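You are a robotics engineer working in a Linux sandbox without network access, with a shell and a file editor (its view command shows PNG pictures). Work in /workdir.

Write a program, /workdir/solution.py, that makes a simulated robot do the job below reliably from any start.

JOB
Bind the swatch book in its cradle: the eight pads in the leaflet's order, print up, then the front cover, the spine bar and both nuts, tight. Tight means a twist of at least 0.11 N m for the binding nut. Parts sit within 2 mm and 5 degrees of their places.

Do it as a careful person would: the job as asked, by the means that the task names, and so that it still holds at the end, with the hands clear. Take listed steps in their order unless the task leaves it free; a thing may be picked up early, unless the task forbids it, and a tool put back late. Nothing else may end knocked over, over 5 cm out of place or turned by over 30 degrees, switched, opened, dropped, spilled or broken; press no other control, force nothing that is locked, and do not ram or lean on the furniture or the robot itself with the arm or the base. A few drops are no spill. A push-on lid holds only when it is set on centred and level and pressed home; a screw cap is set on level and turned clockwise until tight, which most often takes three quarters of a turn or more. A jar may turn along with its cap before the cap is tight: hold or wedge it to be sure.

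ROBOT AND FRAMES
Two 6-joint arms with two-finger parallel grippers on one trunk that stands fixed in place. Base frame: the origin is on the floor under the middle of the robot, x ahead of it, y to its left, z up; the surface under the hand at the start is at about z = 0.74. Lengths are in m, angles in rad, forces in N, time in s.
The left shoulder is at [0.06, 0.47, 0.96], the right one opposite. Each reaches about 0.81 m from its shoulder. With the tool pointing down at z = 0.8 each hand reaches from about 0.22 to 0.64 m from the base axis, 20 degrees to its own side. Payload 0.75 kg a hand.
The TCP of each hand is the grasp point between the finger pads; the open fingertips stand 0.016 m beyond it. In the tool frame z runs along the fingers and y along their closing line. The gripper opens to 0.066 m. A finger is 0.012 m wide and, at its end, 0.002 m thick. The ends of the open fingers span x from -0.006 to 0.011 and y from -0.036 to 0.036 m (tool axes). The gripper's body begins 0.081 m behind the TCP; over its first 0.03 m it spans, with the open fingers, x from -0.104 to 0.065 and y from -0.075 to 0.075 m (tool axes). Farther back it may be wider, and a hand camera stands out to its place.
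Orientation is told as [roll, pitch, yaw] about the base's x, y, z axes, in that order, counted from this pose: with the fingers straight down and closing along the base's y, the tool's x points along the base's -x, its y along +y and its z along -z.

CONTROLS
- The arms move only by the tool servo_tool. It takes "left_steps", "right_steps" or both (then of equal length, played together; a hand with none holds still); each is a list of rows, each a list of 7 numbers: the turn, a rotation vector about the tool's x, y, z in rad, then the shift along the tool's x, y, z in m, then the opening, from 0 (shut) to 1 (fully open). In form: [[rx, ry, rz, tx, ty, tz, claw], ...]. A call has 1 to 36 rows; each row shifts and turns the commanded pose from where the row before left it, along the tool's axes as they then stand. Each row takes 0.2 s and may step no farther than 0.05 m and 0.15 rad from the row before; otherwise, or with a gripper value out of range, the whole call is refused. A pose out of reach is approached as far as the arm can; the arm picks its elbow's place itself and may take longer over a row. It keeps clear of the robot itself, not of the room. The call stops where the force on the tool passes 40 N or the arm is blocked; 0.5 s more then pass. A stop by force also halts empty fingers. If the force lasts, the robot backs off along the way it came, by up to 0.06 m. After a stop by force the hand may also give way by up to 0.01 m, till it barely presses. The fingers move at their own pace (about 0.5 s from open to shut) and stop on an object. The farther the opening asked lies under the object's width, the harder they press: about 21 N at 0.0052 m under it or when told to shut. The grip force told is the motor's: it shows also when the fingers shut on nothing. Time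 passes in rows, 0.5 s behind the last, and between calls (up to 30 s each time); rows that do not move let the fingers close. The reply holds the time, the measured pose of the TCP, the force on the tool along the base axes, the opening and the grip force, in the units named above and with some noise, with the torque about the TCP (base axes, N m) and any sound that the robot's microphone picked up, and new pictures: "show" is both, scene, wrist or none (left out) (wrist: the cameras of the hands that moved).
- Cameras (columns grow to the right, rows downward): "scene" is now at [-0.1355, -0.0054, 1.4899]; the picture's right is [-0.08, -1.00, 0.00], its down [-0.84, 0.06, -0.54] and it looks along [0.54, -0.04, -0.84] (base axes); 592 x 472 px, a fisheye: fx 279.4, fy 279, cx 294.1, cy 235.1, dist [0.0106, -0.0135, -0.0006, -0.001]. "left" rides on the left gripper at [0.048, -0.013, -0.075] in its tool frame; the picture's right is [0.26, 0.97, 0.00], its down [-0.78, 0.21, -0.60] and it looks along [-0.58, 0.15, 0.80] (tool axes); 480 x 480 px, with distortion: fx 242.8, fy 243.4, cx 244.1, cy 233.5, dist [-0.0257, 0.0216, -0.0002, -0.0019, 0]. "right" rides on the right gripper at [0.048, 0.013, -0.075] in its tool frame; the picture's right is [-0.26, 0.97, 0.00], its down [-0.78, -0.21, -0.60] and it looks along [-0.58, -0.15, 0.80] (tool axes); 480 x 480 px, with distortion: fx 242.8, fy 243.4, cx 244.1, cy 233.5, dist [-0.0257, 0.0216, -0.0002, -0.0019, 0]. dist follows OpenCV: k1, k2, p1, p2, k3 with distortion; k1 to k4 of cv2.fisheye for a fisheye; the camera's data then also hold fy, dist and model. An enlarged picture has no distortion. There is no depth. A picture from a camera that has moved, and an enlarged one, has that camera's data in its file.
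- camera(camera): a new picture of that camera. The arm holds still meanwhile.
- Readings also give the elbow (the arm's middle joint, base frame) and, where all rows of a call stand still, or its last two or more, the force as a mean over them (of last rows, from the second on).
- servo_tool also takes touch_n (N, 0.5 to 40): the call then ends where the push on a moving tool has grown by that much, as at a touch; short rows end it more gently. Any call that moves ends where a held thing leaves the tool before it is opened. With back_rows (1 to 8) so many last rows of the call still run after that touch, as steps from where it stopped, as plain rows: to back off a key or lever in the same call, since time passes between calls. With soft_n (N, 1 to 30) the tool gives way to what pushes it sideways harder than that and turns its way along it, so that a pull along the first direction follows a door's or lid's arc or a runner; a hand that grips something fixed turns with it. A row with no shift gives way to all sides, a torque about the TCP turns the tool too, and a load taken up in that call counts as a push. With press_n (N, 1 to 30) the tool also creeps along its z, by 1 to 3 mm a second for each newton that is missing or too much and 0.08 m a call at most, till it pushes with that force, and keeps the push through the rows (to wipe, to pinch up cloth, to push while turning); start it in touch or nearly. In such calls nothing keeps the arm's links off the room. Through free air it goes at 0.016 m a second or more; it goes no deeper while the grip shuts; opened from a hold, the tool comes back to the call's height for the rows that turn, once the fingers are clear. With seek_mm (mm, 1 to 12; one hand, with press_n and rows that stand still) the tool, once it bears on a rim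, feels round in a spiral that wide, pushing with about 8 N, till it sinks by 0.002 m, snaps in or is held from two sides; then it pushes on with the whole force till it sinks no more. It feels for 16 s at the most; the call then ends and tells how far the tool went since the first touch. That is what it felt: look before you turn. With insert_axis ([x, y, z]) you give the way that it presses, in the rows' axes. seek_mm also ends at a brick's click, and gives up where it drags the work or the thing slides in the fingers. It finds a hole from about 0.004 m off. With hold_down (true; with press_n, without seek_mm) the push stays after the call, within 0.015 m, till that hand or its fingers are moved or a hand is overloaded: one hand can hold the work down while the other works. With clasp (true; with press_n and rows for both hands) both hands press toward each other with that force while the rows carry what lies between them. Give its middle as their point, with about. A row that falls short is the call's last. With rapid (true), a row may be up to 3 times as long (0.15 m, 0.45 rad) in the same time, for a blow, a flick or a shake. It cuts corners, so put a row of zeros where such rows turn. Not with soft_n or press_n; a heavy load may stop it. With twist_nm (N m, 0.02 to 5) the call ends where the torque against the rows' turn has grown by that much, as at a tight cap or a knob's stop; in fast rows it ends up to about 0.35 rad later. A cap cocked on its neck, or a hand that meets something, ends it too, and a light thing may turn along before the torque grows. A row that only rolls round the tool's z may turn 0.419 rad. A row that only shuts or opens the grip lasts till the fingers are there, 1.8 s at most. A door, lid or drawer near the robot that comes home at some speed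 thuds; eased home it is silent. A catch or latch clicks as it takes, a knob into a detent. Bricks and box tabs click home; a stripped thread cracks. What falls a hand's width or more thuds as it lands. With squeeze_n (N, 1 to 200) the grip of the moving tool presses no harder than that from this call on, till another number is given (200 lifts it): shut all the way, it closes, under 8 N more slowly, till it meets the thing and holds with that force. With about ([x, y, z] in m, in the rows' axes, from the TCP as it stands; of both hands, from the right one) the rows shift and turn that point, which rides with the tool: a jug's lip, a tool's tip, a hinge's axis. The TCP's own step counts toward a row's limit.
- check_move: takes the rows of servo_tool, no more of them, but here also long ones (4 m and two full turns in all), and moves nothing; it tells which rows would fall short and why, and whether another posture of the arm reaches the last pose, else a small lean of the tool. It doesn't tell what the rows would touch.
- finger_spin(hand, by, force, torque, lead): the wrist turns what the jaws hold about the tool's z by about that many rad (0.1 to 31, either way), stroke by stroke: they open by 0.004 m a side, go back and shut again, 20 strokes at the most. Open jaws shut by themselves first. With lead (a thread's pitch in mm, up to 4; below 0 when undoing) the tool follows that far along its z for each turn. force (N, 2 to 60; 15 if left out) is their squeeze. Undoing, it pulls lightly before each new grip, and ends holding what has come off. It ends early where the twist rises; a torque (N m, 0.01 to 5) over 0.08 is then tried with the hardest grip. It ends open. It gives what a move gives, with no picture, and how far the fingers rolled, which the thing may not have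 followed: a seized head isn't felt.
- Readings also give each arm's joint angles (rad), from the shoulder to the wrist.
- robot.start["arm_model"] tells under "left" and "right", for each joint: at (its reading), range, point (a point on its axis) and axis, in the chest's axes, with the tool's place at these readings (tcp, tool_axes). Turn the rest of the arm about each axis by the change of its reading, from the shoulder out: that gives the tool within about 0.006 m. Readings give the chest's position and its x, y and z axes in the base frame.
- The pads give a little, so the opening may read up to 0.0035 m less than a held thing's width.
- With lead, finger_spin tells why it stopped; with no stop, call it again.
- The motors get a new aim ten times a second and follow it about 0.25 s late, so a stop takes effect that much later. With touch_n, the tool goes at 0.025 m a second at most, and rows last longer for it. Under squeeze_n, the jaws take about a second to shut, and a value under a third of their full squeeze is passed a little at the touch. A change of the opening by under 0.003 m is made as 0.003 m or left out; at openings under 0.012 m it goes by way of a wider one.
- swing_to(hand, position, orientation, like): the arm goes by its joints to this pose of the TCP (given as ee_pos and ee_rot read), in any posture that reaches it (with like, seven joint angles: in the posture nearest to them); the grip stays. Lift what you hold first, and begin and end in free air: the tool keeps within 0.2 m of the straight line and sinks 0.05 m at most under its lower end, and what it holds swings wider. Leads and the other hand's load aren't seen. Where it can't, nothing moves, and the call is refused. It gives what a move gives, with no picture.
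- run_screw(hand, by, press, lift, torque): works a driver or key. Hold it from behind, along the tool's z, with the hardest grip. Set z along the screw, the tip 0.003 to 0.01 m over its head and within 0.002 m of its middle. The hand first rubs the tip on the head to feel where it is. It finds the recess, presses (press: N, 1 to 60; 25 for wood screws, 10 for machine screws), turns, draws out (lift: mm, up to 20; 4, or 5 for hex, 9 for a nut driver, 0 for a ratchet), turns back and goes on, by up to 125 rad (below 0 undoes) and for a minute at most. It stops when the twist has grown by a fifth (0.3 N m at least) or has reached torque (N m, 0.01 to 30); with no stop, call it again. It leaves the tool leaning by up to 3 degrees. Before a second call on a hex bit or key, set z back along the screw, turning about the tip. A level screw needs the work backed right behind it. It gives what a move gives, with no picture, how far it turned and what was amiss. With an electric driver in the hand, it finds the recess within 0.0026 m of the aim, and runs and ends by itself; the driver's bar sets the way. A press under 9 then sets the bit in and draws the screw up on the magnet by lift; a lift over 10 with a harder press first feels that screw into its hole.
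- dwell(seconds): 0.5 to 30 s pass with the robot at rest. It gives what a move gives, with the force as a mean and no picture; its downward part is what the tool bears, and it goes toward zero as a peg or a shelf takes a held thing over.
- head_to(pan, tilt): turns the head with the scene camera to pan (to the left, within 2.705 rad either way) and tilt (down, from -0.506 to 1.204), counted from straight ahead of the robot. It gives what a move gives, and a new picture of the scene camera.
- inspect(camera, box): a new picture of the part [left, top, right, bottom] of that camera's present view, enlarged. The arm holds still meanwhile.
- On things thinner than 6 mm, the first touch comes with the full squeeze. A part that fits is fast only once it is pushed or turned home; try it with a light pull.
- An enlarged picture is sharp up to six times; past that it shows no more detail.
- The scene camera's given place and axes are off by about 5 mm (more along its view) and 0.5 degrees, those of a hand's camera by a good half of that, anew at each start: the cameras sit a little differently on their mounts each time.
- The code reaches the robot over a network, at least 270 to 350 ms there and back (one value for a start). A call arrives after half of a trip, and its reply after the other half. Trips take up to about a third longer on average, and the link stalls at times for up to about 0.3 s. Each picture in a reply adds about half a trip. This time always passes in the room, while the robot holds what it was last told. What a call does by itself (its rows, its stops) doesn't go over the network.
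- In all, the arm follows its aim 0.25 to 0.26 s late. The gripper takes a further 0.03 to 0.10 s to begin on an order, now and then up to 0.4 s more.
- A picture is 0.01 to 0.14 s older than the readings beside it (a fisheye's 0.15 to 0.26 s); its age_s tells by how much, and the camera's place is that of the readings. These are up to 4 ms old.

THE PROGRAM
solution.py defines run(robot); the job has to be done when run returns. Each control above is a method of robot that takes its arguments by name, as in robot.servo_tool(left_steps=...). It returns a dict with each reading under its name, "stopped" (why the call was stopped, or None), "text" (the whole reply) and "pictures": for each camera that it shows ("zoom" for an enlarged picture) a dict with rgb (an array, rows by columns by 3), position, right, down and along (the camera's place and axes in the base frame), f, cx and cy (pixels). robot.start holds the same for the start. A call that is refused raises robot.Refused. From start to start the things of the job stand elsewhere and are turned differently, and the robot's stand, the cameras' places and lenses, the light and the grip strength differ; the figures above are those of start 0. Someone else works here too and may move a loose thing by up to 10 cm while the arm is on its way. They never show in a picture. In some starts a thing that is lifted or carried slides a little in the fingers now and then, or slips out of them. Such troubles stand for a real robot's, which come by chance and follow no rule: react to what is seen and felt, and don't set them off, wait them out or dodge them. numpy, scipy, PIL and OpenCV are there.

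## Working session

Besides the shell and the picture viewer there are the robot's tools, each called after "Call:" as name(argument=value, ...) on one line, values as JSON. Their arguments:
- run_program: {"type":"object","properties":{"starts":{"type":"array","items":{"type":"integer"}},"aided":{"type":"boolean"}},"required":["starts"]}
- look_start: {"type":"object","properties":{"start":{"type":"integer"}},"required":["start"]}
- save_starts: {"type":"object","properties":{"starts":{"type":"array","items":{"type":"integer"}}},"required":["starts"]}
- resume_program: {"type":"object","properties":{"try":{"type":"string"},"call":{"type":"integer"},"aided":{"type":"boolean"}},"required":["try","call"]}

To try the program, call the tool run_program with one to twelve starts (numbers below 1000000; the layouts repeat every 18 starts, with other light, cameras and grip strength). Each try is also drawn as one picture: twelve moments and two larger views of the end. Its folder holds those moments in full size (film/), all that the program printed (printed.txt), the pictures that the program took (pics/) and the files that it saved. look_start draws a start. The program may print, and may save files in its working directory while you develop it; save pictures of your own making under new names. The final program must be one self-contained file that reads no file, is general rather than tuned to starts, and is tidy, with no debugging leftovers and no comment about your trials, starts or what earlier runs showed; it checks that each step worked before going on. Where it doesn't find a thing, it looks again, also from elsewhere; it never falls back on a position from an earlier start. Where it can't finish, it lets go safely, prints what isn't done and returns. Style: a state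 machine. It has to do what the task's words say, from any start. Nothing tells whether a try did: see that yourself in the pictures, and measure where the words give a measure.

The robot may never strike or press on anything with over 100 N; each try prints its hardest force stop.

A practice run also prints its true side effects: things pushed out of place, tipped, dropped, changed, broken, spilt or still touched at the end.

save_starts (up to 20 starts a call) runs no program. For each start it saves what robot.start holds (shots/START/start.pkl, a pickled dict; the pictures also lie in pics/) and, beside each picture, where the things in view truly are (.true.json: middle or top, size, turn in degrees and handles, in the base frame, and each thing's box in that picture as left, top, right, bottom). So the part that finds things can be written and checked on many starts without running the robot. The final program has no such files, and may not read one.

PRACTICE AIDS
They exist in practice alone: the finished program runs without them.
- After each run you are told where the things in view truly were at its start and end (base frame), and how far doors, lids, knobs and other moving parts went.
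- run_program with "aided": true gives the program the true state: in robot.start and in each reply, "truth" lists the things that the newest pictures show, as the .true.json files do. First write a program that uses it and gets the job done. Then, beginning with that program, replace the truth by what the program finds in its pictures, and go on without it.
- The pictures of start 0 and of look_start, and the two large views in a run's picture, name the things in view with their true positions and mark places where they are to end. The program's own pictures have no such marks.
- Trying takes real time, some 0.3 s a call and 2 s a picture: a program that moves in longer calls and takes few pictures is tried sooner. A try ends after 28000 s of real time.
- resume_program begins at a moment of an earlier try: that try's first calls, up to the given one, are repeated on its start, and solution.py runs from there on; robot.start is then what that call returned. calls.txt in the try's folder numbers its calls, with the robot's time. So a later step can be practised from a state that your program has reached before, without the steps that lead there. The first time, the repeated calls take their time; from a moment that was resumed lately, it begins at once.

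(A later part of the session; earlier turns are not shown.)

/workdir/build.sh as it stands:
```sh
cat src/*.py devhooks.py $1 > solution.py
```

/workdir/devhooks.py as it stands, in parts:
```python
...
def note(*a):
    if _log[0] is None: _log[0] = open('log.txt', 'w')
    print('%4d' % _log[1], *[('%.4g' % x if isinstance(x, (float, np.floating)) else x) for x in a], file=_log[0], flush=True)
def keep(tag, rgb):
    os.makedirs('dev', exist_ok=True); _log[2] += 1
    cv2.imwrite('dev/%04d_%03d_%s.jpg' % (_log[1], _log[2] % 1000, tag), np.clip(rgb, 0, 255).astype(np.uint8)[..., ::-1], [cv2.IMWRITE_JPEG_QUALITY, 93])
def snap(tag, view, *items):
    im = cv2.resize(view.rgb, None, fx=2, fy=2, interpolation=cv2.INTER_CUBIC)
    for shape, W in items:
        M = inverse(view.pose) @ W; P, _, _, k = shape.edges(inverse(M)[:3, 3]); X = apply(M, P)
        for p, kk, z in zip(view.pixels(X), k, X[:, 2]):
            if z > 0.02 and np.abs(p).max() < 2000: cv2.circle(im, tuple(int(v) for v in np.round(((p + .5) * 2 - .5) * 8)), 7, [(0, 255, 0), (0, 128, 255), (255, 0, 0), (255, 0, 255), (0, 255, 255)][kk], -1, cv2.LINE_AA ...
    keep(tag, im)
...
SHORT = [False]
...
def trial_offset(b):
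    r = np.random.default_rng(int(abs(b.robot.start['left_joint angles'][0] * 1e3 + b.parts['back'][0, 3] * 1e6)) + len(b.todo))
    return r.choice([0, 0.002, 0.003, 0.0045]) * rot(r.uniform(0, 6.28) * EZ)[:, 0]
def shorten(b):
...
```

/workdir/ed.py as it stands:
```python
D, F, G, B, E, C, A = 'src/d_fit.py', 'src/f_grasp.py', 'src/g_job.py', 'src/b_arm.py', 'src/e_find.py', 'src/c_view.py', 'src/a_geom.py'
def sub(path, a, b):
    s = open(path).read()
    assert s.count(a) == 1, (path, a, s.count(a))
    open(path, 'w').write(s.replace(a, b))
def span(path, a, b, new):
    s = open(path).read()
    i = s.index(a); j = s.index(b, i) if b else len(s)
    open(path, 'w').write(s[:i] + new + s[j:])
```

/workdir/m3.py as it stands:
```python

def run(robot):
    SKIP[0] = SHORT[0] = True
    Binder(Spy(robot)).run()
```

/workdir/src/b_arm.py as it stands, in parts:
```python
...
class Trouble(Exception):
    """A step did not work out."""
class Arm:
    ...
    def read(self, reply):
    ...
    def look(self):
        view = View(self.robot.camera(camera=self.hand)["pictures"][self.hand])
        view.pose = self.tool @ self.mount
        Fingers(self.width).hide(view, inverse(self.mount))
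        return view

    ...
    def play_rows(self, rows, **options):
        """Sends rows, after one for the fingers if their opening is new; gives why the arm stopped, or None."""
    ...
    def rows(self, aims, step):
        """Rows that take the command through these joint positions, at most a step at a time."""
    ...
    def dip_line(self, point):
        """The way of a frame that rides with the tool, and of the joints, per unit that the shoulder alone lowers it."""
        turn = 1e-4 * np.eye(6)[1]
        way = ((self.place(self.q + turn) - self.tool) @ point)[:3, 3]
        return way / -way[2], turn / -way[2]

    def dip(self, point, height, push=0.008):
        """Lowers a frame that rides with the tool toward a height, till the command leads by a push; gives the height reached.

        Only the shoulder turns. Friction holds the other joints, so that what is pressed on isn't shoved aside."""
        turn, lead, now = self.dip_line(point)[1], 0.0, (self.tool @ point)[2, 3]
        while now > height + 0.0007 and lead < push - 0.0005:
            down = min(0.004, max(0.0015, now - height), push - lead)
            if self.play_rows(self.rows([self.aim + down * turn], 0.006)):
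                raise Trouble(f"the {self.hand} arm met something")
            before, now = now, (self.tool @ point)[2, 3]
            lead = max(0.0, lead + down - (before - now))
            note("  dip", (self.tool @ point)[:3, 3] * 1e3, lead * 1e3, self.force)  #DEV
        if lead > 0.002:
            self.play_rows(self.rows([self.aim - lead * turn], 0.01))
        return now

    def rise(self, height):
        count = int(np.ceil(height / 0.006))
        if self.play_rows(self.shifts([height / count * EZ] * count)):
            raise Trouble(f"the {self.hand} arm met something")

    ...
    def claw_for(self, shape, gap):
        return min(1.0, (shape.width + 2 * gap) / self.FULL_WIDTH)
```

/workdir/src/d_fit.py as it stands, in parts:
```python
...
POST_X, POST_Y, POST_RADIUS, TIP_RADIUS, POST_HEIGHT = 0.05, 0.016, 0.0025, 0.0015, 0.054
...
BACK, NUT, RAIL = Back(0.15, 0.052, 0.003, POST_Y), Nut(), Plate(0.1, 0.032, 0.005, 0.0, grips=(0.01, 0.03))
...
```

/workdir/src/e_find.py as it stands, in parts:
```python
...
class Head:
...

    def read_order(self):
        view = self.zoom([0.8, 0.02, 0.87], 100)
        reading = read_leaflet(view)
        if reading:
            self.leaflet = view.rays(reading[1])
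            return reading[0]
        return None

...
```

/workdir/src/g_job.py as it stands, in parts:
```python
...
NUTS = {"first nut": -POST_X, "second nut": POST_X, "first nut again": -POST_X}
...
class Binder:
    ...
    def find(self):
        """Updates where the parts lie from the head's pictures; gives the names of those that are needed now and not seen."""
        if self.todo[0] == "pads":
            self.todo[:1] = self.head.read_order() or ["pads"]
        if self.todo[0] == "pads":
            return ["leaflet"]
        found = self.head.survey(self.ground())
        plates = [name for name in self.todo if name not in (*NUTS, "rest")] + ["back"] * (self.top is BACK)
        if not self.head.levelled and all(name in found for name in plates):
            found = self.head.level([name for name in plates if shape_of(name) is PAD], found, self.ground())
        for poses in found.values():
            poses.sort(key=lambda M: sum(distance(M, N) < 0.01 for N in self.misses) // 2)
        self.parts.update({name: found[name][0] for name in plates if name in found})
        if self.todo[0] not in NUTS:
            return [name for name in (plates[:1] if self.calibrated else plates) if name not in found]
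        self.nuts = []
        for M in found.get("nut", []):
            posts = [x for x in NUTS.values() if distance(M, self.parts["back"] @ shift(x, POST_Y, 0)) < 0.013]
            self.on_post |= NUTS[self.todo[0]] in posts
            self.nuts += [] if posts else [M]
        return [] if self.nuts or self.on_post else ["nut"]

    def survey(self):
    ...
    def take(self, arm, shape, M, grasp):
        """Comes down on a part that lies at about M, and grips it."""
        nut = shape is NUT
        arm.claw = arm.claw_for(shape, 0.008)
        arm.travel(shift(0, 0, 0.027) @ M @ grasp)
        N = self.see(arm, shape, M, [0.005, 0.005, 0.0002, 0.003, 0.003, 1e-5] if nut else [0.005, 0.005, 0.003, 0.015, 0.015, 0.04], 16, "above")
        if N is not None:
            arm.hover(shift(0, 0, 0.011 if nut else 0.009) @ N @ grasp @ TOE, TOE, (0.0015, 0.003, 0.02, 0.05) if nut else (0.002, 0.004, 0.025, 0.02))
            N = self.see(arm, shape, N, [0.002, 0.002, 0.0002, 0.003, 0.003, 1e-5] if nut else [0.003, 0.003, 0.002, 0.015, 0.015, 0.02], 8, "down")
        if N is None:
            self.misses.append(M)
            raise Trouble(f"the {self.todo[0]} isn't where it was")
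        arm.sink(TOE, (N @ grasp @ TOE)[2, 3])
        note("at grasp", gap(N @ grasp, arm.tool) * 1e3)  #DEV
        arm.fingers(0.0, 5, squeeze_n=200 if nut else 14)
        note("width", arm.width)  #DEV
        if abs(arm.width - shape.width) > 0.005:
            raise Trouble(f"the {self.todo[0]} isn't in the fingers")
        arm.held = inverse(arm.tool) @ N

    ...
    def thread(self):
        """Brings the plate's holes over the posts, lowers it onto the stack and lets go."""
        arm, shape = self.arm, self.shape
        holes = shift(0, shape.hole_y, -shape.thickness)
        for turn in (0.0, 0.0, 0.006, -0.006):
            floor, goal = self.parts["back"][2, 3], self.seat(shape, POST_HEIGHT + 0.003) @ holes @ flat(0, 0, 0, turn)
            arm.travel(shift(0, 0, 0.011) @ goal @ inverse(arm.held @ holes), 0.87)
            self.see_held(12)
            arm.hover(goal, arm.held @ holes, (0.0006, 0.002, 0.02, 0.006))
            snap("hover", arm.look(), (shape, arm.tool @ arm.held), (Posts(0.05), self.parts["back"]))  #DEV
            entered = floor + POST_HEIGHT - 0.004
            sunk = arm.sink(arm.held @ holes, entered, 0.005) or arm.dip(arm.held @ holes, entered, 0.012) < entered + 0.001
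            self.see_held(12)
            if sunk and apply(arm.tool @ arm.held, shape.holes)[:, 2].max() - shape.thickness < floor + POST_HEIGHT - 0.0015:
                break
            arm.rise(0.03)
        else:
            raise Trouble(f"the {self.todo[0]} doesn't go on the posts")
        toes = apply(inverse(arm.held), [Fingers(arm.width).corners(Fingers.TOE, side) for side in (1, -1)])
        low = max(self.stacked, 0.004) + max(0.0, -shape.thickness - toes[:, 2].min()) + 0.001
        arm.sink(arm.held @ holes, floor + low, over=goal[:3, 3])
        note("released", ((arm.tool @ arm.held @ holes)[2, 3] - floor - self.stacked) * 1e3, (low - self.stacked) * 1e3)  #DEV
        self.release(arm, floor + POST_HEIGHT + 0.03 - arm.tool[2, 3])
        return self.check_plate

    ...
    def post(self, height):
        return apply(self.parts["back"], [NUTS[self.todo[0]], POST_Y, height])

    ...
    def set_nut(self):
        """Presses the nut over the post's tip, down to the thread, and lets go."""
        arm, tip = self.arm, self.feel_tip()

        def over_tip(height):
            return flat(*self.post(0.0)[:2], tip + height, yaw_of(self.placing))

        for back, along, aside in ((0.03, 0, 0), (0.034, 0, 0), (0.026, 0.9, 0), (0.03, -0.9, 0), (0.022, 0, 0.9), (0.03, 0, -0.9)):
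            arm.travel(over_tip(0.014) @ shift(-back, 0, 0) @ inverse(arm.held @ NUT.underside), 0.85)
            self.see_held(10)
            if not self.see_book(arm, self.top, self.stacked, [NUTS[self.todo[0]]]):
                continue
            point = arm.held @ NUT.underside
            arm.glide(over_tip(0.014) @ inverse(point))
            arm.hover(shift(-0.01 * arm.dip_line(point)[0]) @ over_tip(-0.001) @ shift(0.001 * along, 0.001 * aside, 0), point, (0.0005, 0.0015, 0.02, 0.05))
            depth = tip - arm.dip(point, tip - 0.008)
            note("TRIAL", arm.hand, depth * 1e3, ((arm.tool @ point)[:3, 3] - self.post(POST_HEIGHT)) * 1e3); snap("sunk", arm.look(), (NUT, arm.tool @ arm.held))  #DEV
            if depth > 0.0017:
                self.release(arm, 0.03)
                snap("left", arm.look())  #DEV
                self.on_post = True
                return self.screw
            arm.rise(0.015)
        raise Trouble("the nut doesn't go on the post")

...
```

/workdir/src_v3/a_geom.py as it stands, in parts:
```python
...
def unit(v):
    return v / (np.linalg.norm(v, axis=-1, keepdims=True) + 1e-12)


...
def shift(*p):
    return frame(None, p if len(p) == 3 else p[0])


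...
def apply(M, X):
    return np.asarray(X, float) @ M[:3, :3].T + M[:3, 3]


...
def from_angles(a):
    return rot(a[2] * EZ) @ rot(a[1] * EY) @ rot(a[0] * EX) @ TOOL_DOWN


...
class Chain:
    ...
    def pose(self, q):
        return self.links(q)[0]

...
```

Call:
resume_program(try="037_start36", call=115, aided=true)

```text
start 36: the program crashed; ended at 279 s after 1 calls; force stops 0; side effects: swatch nut0 is still touched; picture: runs/038_start36/film.png
truly, at the start (base frame, m): purple swatch pad middle [0.484, -0.3, 0.76], turned -98.0 degrees; blue swatch pad middle [0.4, 0.081, 0.76], turned -84.0 degrees; green swatch pad middle [0.566, 0.1, 0.76], turned -84.0 degrees; yellow swatch pad middle [0.317, -0.278, 0.76], turned -98.0 degrees; orange swatch pad middle [0.316, 0.071, 0.76], turned -84.0 degrees; red swatch pad middle [0.567, -0.312, 0.76], turned -98.0 degrees; pink swatch pad middle [0.483, 0.09, 0.76], turned -84.0 degrees; white swatch pad middle [0.401, -0.289, 0.76], turned -98.0 degrees; front cover middle [0.322, -0.103, 0.759], turned -90.0 degrees; spine bar middle [0.407, -0.103, 0.759], turned -90.0 degrees; binding nut middle [0.48, -0.482, 0.746], turned -128.0 degrees; binding nut middle [0.44, -0.435, 0.746], turned -95.0 degrees; cover rest middle [0.362, -0.103, 0.749], turned -90.0 degrees; pad rest middle [0.442, -0.295, 0.749], turned -98.0 degrees; pad rest middle [0.441, 0.085, 0.749], turned -84.0 degrees; back cover middle [0.518, -0.11, 0.791], turned -90.0 degrees
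truly, at the end (base frame, m): purple swatch pad middle [0.484, -0.3, 0.76], turned -98.0 degrees; blue swatch pad middle [0.4, 0.081, 0.76], turned -84.0 degrees; green swatch pad middle [0.566, 0.1, 0.76], turned -84.0 degrees; yellow swatch pad middle [0.317, -0.278, 0.76], turned -98.0 degrees; orange swatch pad middle [0.316, 0.071, 0.76], turned -84.0 degrees; red swatch pad middle [0.567, -0.312, 0.76], turned -98.0 degrees; pink swatch pad middle [0.483, 0.09, 0.76], turned -84.0 degrees; white swatch pad middle [0.401, -0.289, 0.76], turned -98.0 degrees; front cover middle [0.518, -0.11, 0.766], turned -90.0 degrees; spine bar middle [0.407, -0.103, 0.759], turned -90.0 degrees; binding nut middle [0.535, -0.061, 0.825], turned -130.0 degrees; back cover middle [0.518, -0.11, 0.791], turned -90.0 degrees; leaflet middle [0.734, -0.114, 0.873], turned -87.0 degrees; pad rest middle [0.441, 0.085, 0.749], turned -84.0 degrees; cover rest middle [0.362, -0.103, 0.749], turned -90.0 degrees; pad rest middle [0.442, -0.295, 0.749], turned -98.0 degrees
Traceback (most recent call last):
  File "solution.py", line 1817, in run
    r = show('s0')
  File "solution.py", line 1815, in show
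    print(tag, r[h + '_ee_pos'], r[h + '_contact_force'], [(x['name'][:5], x['centre'], x.get('tilt')) for x in r['truth'] if ('nut' in x['name'] or 'back' in x['name']) and x['centre'][2] > .78])
               ~^^^^^^^^^^^^^^^
KeyError: 'right_ee_pos'
```

```bash
cd /workdir && cat > e20.py <<'EOF'

def run(robot):
    h = 'right'
    def show(tag, s):
        r = robot.camera(camera=h)
        keep(tag, r['pictures'][h]['rgb'])
        print(tag, s[h + '_ee_pos'], s[h + '_contact_force'], [(x['name'][:5], x['centre'], x.get('tilt')) for x in r['truth'] if ('nut' in x['name'] or 'back' in x['name']) and x['centre'][2] > .78])
    show('s0', robot.start)
    R = from_angles(robot.start[h + '_ee_rot'])
    for k in range(9):
        show('u%d' % k, robot.servo_tool(right_steps=[[0, 0, 0, *np.round(R.T @ [0, 0, 0.003], 4).tolist(), 0.0]]))
    for k in range(9):
        show('d%d' % k, robot.servo_tool(right_steps=[[0, 0, 0, *np.round(R.T @ [0, 0, -0.003], 4).tolist(), 0.0]]))
EOF
sh build.sh e20.py
```

```text
(no output)
```

Call:
resume_program(try="037_start36", call=115, aided=true)

```text
start 36: the program ran to its end; ended at 307 s after 37 calls; force stops 0; side effects: swatch nut0 is still touched; picture: runs/039_start36/film.png
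truly, at the start (base frame, m): purple swatch pad middle [0.484, -0.3, 0.76], turned -98.0 degrees; blue swatch pad middle [0.4, 0.081, 0.76], turned -84.0 degrees; green swatch pad middle [0.566, 0.1, 0.76], turned -84.0 degrees; yellow swatch pad middle [0.317, -0.278, 0.76], turned -98.0 degrees; orange swatch pad middle [0.316, 0.071, 0.76], turned -84.0 degrees; red swatch pad middle [0.567, -0.312, 0.76], turned -98.0 degrees; pink swatch pad middle [0.483, 0.09, 0.76], turned -84.0 degrees; white swatch pad middle [0.401, -0.289, 0.76], turned -98.0 degrees; front cover middle [0.322, -0.103, 0.759], turned -90.0 degrees; spine bar middle [0.407, -0.103, 0.759], turned -90.0 degrees; binding nut middle [0.48, -0.482, 0.746], turned -128.0 degrees; binding nut middle [0.44, -0.435, 0.746], turned -95.0 degrees; cover rest middle [0.362, -0.103, 0.749], turned -90.0 degrees; pad rest middle [0.442, -0.295, 0.749], turned -98.0 degrees; pad rest middle [0.441, 0.085, 0.749], turned -84.0 degrees; back cover middle [0.518, -0.11, 0.791], turned -90.0 degrees
truly, at the end (base frame, m): purple swatch pad middle [0.484, -0.3, 0.76], turned -98.0 degrees; blue swatch pad middle [0.4, 0.081, 0.76], turned -84.0 degrees; green swatch pad middle [0.566, 0.1, 0.76], turned -84.0 degrees; yellow swatch pad middle [0.317, -0.278, 0.76], turned -98.0 degrees; orange swatch pad middle [0.316, 0.071, 0.76], turned -84.0 degrees; red swatch pad middle [0.567, -0.312, 0.76], turned -98.0 degrees; pink swatch pad middle [0.483, 0.09, 0.76], turned -84.0 degrees; white swatch pad middle [0.401, -0.289, 0.76], turned -98.0 degrees; front cover middle [0.518, -0.11, 0.766], turned -90.0 degrees; spine bar middle [0.407, -0.103, 0.759], turned -90.0 degrees; binding nut middle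 [0.534, -0.06, 0.821], turned -131.0 degrees; back cover middle [0.517, -0.11, 0.791], turned -90.0 degrees; pad rest middle [0.441, 0.085, 0.749], turned -84.0 degrees; leaflet middle [0.734, -0.114, 0.873], turned -87.0 degrees; cover rest middle [0.362, -0.103, 0.749], turned -90.0 degrees; pad rest middle [0.442, -0.295, 0.749], turned -98.0 degrees
s0 [0.5407, -0.0737, 0.8408] [-4.2, -2.3, 8.0] [('bindi', [0.535, -0.061, 0.825], 1), ('back ', [0.518, -0.11, 0.791], 0)]
u0 [0.5408, -0.0736, 0.8408] [-1.2, -0.1, 7.4] [('bindi', [0.535, -0.061, 0.825], 1), ('back ', [0.518, -0.11, 0.791], 0)]
u1 [0.5409, -0.0737, 0.8408] [-2.4, -0.3, 5.5] [('bindi', [0.535, -0.061, 0.825], 1), ('back ', [0.518, -0.11, 0.791], 0)]
u2 [0.5406, -0.0738, 0.8408] [1.1, 1.1, 3.3] [('bindi', [0.535, -0.061, 0.825], 1), ('back ', [0.518, -0.11, 0.791], 0)]
u3 [0.5388, -0.0741, 0.8403] [3.5, 2.6, 0.9] [('bindi', [0.534, -0.061, 0.824], 1), ('back ', [0.517, -0.111, 0.791], 0)]
u4 [0.5384, -0.074, 0.8403] [1.4, 1.6, -0.6] [('bindi', [0.533, -0.061, 0.824], 1), ('back ', [0.517, -0.111, 0.791], 0)]
u5 [0.538, -0.0739, 0.8408] [4.4, 3.1, -1.1] [('bindi', [0.533, -0.061, 0.825], 1), ('back ', [0.517, -0.111, 0.791], 0)]
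u6 [0.5371, -0.074, 0.8414] [5.5, 5.0, -1.7] [('bindi', [0.532, -0.061, 0.826], 1), ('back ', [0.517, -0.111, 0.791], 1)]
u7 [0.5361, -0.0743, 0.8423] [2.6, 4.0, -2.4] [('bindi', [0.531, -0.062, 0.826], 2), ('back ', [0.516, -0.111, 0.791], 2)]
u8 [0.5345, -0.0763, 0.8414] [-1.3, 0.4, -4.0] [('bindi', [0.529, -0.064, 0.826], 2), ('back ', [0.518, -0.111, 0.791], 0)]
d0 [0.535, -0.0759, 0.8421] [5.8, 3.7, -1.1] [('bindi', [0.53, -0.064, 0.826], 2), ('back ', [0.518, -0.111, 0.791], 0)]
d1 [0.5356, -0.0756, 0.8426] [3.0, 2.0, -0.7] [('bindi', [0.53, -0.063, 0.827], 2), ('back ', [0.518, -0.111, 0.791], 0)]
d2 [0.5365, -0.0751, 0.8432] [3.9, 4.0, 0.9] [('bindi', [0.531, -0.063, 0.827], 2), ('back ', [0.518, -0.111, 0.791], 0)]
d3 [0.5371, -0.0749, 0.8437] [2.6, 0.5, 1.3] [('bindi', [0.532, -0.062, 0.828], 1), ('back ', [0.518, -0.111, 0.791], 0)]
d4 [0.5381, -0.0742, 0.8439] [1.1, 0.4, 1.7] [('bindi', [0.533, -0.062, 0.828], 1), ('back ', [0.518, -0.111, 0.791], 0)]
d5 [0.5382, -0.074, 0.8429] [0.8, 0.4, 2.4] [('bindi', [0.533, -0.061, 0.827], 1), ('back ', [0.518, -0.111, 0.791], 0)]
d6 [0.5386, -0.0741, 0.842] [1.3, 1.3, 2.5] [('bindi', [0.533, -0.061, 0.826], 1), ('back ', [0.518, -0.111, 0.791], 0)]
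d7 [0.5383, -0.0739, 0.8395] [-4.5, -2.1, 2.7] [('bindi', [0.533, -0.061, 0.822], 0), ('back ', [0.517, -0.111, 0.791], 0)]
d8 [0.5388, -0.0736, 0.8374] [-1.2, -2.4, 4.2] [('bindi', [0.533, -0.06, 0.821], 0), ('back ', [0.517, -0.11, 0.791], 0)]
```

```bash
cd /workdir && awk '$1>=160 && $1<=246' runs/037_start39/log.txt | grep -v truth | cut -c1-170 | grep -v "  hover" ; ls runs/037_start39/dev | awk -F_ '$1>=180 && $1<=246' | tr '\n' ' '
```

```text
 163 == screw ['first nut'] t=376 real=328
 163 == choose_nut ['second nut'] t=376 real=328
 163 nut plan 12 right False [33. 70. 70.]
 163 == pick ['second nut'] t=376 real=329
 166 above right [ 1.27  0.18 -0.06 -0.1   0.03  0.  ] 1  [254.69 254.54 187.44]
 169 down right [ 0.04 -0.18 -0.1  -0.15  0.08  0.  ] 1  None
 170   sink [ 521.7  -258.46  745.75] 0.5174
 171   sink [ 522.11 -258.44  744.2 ] 1.956
 172   sink [ 521.34 -258.89  740.87] 0.533
 172 at grasp [ 0.   -0.7   0.71  1.55 -1.09  1.53]
 173 width 0.0189
 175 held right [ 0.12  0.34 -0.07 -0.12  0.24  0.  ] 1  None
 175 == relay_nut ['second nut'] t=404 real=345
 178   sink [404.91  75.28 771.39] 0
 179   sink [405.14  75.52 771.39] 1.203
 180   sink [405.55  76.11 771.4 ] 2.418
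 181   sink [405.69  76.45 771.41] 3.625
 182   sink [405.77  76.51 771.34] 4.756
 183   sink [405.78  76.81 771.29] 5.909
 186 == choose_nut ['second nut'] t=426 real=361
 186 nut plan 2.158 left True [ 45. -80. -45.]
 186 == pick ['second nut'] t=426 real=362
 189 above left [-2.13  0.22 -0.07  0.01  0.06  0.  ] 1  [242.77 237.65 135.59]
 194 down left [-0.    0.01 -0.11  0.09  0.27  0.  ] 1  None
 195   sink [406.12  78.07 766.37] 1.896
 196   sink [404.95  79.06 759.59] 0
 196 at grasp [-1.39  0.8   0.69  2.77  8.52 -2.9 ]
 197 width 0.0314
 197 TROUBLE the second nut isn't in the fingers
 198 == recover ['second nut'] t=460 real=382
 200 == survey ['second nut'] t=464 real=385
 204 survey [] {'back': [0.606, 0.097, 0.765]} [array([703.24, 163.08, 751.96]), array([403.88,  76.94, 771.77])]
 204 == choose_nut ['second nut'] t=470 real=394
 204 nut plan 7.412 left True [ 45. -35. -45.]
 204 == pick ['second nut'] t=470 real=394
 206 above left [12.2   1.93 -0.01  0.   -0.01  0.  ] 0.1146 * [136.01 133.49 124.04]
 206 TROUBLE the second nut isn't where it was
 207 == recover ['second nut'] t=483 real=402
 209 == survey ['second nut'] t=488 real=405
 213 survey [] {'back': [0.606, 0.097, 0.765]} [array([403.88,  76.96, 771.77]), array([703.48, 162.69, 751.97])]
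 213 == choose_nut ['second nut'] t=495 real=415
 213 nut plan 2.104 left True [ 45. -80. -45.]
 213 == pick ['second nut'] t=495 real=415
 215 above left [ 0.95  2.76 -0.    0.01 -0.04  0.  ] 1  [254.71 251.62 145.27]
 221 down left [-2.16 -1.26 -0.14  0.08  0.28  0.  ] 1  None
 222   sink [406.34  75.6  765.56] 1.008
 223   sink [405.74  76.16 762.78] 0.9837
 224   sink [406.06  75.98 762.38] 1.783
 225   sink [405.93  76.08 759.72] 0.3246
 225 at grasp [ 0.27 -0.22  3.07  9.5   6.62 -1.19]
 226 width 0.0314
 226 TROUBLE the second nut isn't in the fingers
 227 == recover ['second nut'] t=535 real=437
 229 == survey ['second nut'] t=539 real=439
 233 survey [] {'back': [0.606, 0.097, 0.765]} [array([404.17,  76.75, 771.84]), array([703.52, 162.69, 751.95])]
 233 == choose_nut ['second nut'] t=544 real=449
 233 nut plan 2.098 left True [ 45. -80. -45.]
 233 == pick ['second nut'] t=544 real=449
 235 above left [-1.37  1.71 -0.1   0.01  0.04  0.  ] 1  [244.58 239.37 136.02]
 239 down left [-0.14  0.11 -0.13  0.16  0.35  0.  ] 1  None
 240   sink [404.8   78.42 765.65] 1.309
 241   sink [404.31  78.42 762.27] 0.7665
 241 at grasp [ 0.32  1.3  -0.55 -6.27  5.82  2.04]
 242 width 0.0178
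 244 held left [ 0.37 -1.01 -0.07  0.12  1.08  0.  ] 1  None
 244 == set_nut ['second nut'] t=576 real=467
 246 held left [ 0.   -0.03 -0.07  0.18  1.3   0.  ] 1  None
0189_030_above.jpg 0194_031_down.jpg 0198_032_trouble.jpg 0204_033_plan.jpg 0206_034_above.jpg 0207_035_trouble.jpg 0213_036_plan.jpg 0215_037_above.jpg 0221_038_down.jpg 0227_039_trouble.jpg 0233_040_plan.jpg 0235_041_above.jpg 0239_042_down.jpg 0244_043_held.jpg 0246_044_held.jpg 
```

```bash
cd /workdir && awk '$1>=124 && $1<=142' runs/037_start51/log.txt | cut -c1-220; awk '$1>=160 && $1<=246' runs/037_start39/log.txt | grep "truth bind"
```

```text
 125 == screw ['first nut'] t=287 real=265
 125 == choose_nut ['second nut'] t=287 real=265
 125 nut plan 0.5308 right True [38. 70. 40.]
 125 == pick ['second nut'] t=287 real=265
 127 above right [-0.    0.66 -0.06 -0.06  0.14  0.  ] 1  [245.58 246.43 214.54]
 128   hover [ 0.95 -0.87  1.16 -1.96  2.92 10.57]
 129 down right [-1.34  4.84  0.    0.01  0.   -0.  ] 0.09028 * None
 129 TROUBLE the second nut isn't where it was
 130    truth binding nut [0.515, -0.414, 0.746] 85 0
 130    truth binding nut [0.634, -0.01, 0.821] 36 0
 130    truth cover rest [0.469, -0.082, 0.749] -88 0
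 130 == recover ['second nut'] t=300 real=274
 132 == survey ['second nut'] t=304 real=276
 136 survey [] {'back': [0.617, -0.047, 0.765]} [array([717.62,   3.86, 751.99]), array([ 515.24, -401.89,  751.75])]
 136 == choose_nut ['second nut'] t=308 real=284
 136 TROUBLE the nut is out of reach
 137 == recover ['second nut'] t=308 real=287
 137 == survey ['second nut'] t=308 real=287
 140 survey [] {'back': [0.617, -0.047, 0.765]} [array([ 515.22, -401.88,  751.75]), array([717.65,   3.85, 751.99])]
 140 == choose_nut ['second nut'] t=308 real=294
 140 nut plan 0.5308 right True [38. 70. 40.]
 140 == pick ['second nut'] t=308 real=295
 142 above right [ 0.17  0.87 -0.07 -0.09  0.15  0.  ] 1  [246.08 247.28 207.16]
 198    truth binding nut [0.419, 0.073, 0.764] 121 0
 198    truth binding nut [0.634, 0.141, 0.821] -110 0
```

```bash
cd /workdir && cat > /tmp/p3.py <<'EOF'
from ed import *
sub(B, '''    def rise(self, height):''', '''    def lift(self, point, height):
        """Draws a frame that rides with the tool back up by the shoulder alone; friction takes up a part of the height."""
        if self.play_rows(self.rows([self.aim - height * self.dip_line(point)[1]], 0.006)):
            raise Trouble(f"the {self.hand} arm met something")

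    def rise(self, height):''')
sub(B, '''            self.play_rows(self.rows([self.aim - lead * turn], 0.01))
''', '''            self.lift(point, lead)
''')
sub(G, '''            arm.rise(0.015)
        raise Trouble("the nut doesn't go on the post")''', '''            arm.lift(point, 0.03)
            note("lifted", ((arm.tool @ point)[:3, 3] - self.post(POST_HEIGHT)) * 1e3); snap("lifted", arm.look())  #DEV
        raise Trouble("the nut doesn't go on the post")''')
sub(G, '''            arm.rise(0.03)
        else:''', '''            arm.lift(arm.held @ holes, 0.035)
        else:''')
sub(G, '''shift(-0.01 * arm.dip_line(point)[0]) @ over_tip(-0.001)''', '''shift(-0.008 * arm.dip_line(point)[0]) @ over_tip(0.001)''')
sub(G, '''            point = arm.held @ NUT.underside
''', '''            point = arm.held @ NUT.underside
            if SHORT[0] and back == 0.03 and not along + aside: along, aside, _ = trial_offset(self) * 1e3; note("offset", along, aside)  #DEV
''')
sub(G, '''arm.claw = arm.claw_for(shape, 0.008)''', '''arm.claw = arm.claw_for(shape, 0.0045 if nut else 0.008)''')
span(G, '        self.nuts = []\n        for M in found', '        return [] if self.nuts or', '''        self.nuts = []
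        for M in found.get("nut", []):
            posts = [x for x in NUTS.values()
                     if self.head.aside(M[:3, 3], apply(self.parts["back"], [x, POST_Y, POST_HEIGHT + 0.006])) < 0.014]
            self.on_post |= NUTS[self.todo[0]] in posts
            self.nuts += [] if posts else [M]
''')
sub(E, '''    def read_order(self):''', '''    def aside(self, seen, point):
        """How far a point lies from the line of sight to another."""
        eye = self.views[0].pose[:3, 3]
        return np.linalg.norm(np.cross(unit(seen - eye), point - eye))

    def read_order(self):''')
s = open('devhooks.py').read()
s = s.replace("r.choice([0, 0.002, 0.003, 0.0045])", "r.choice([0.0009, 0.0012, 0.0015])")
open('devhooks.py', 'w').write(s)
EOF
PYTHONPATH=. python3 /tmp/p3.py; sh build.sh m3.py; python3 -c "import solution"
```

```text
(no output)
```

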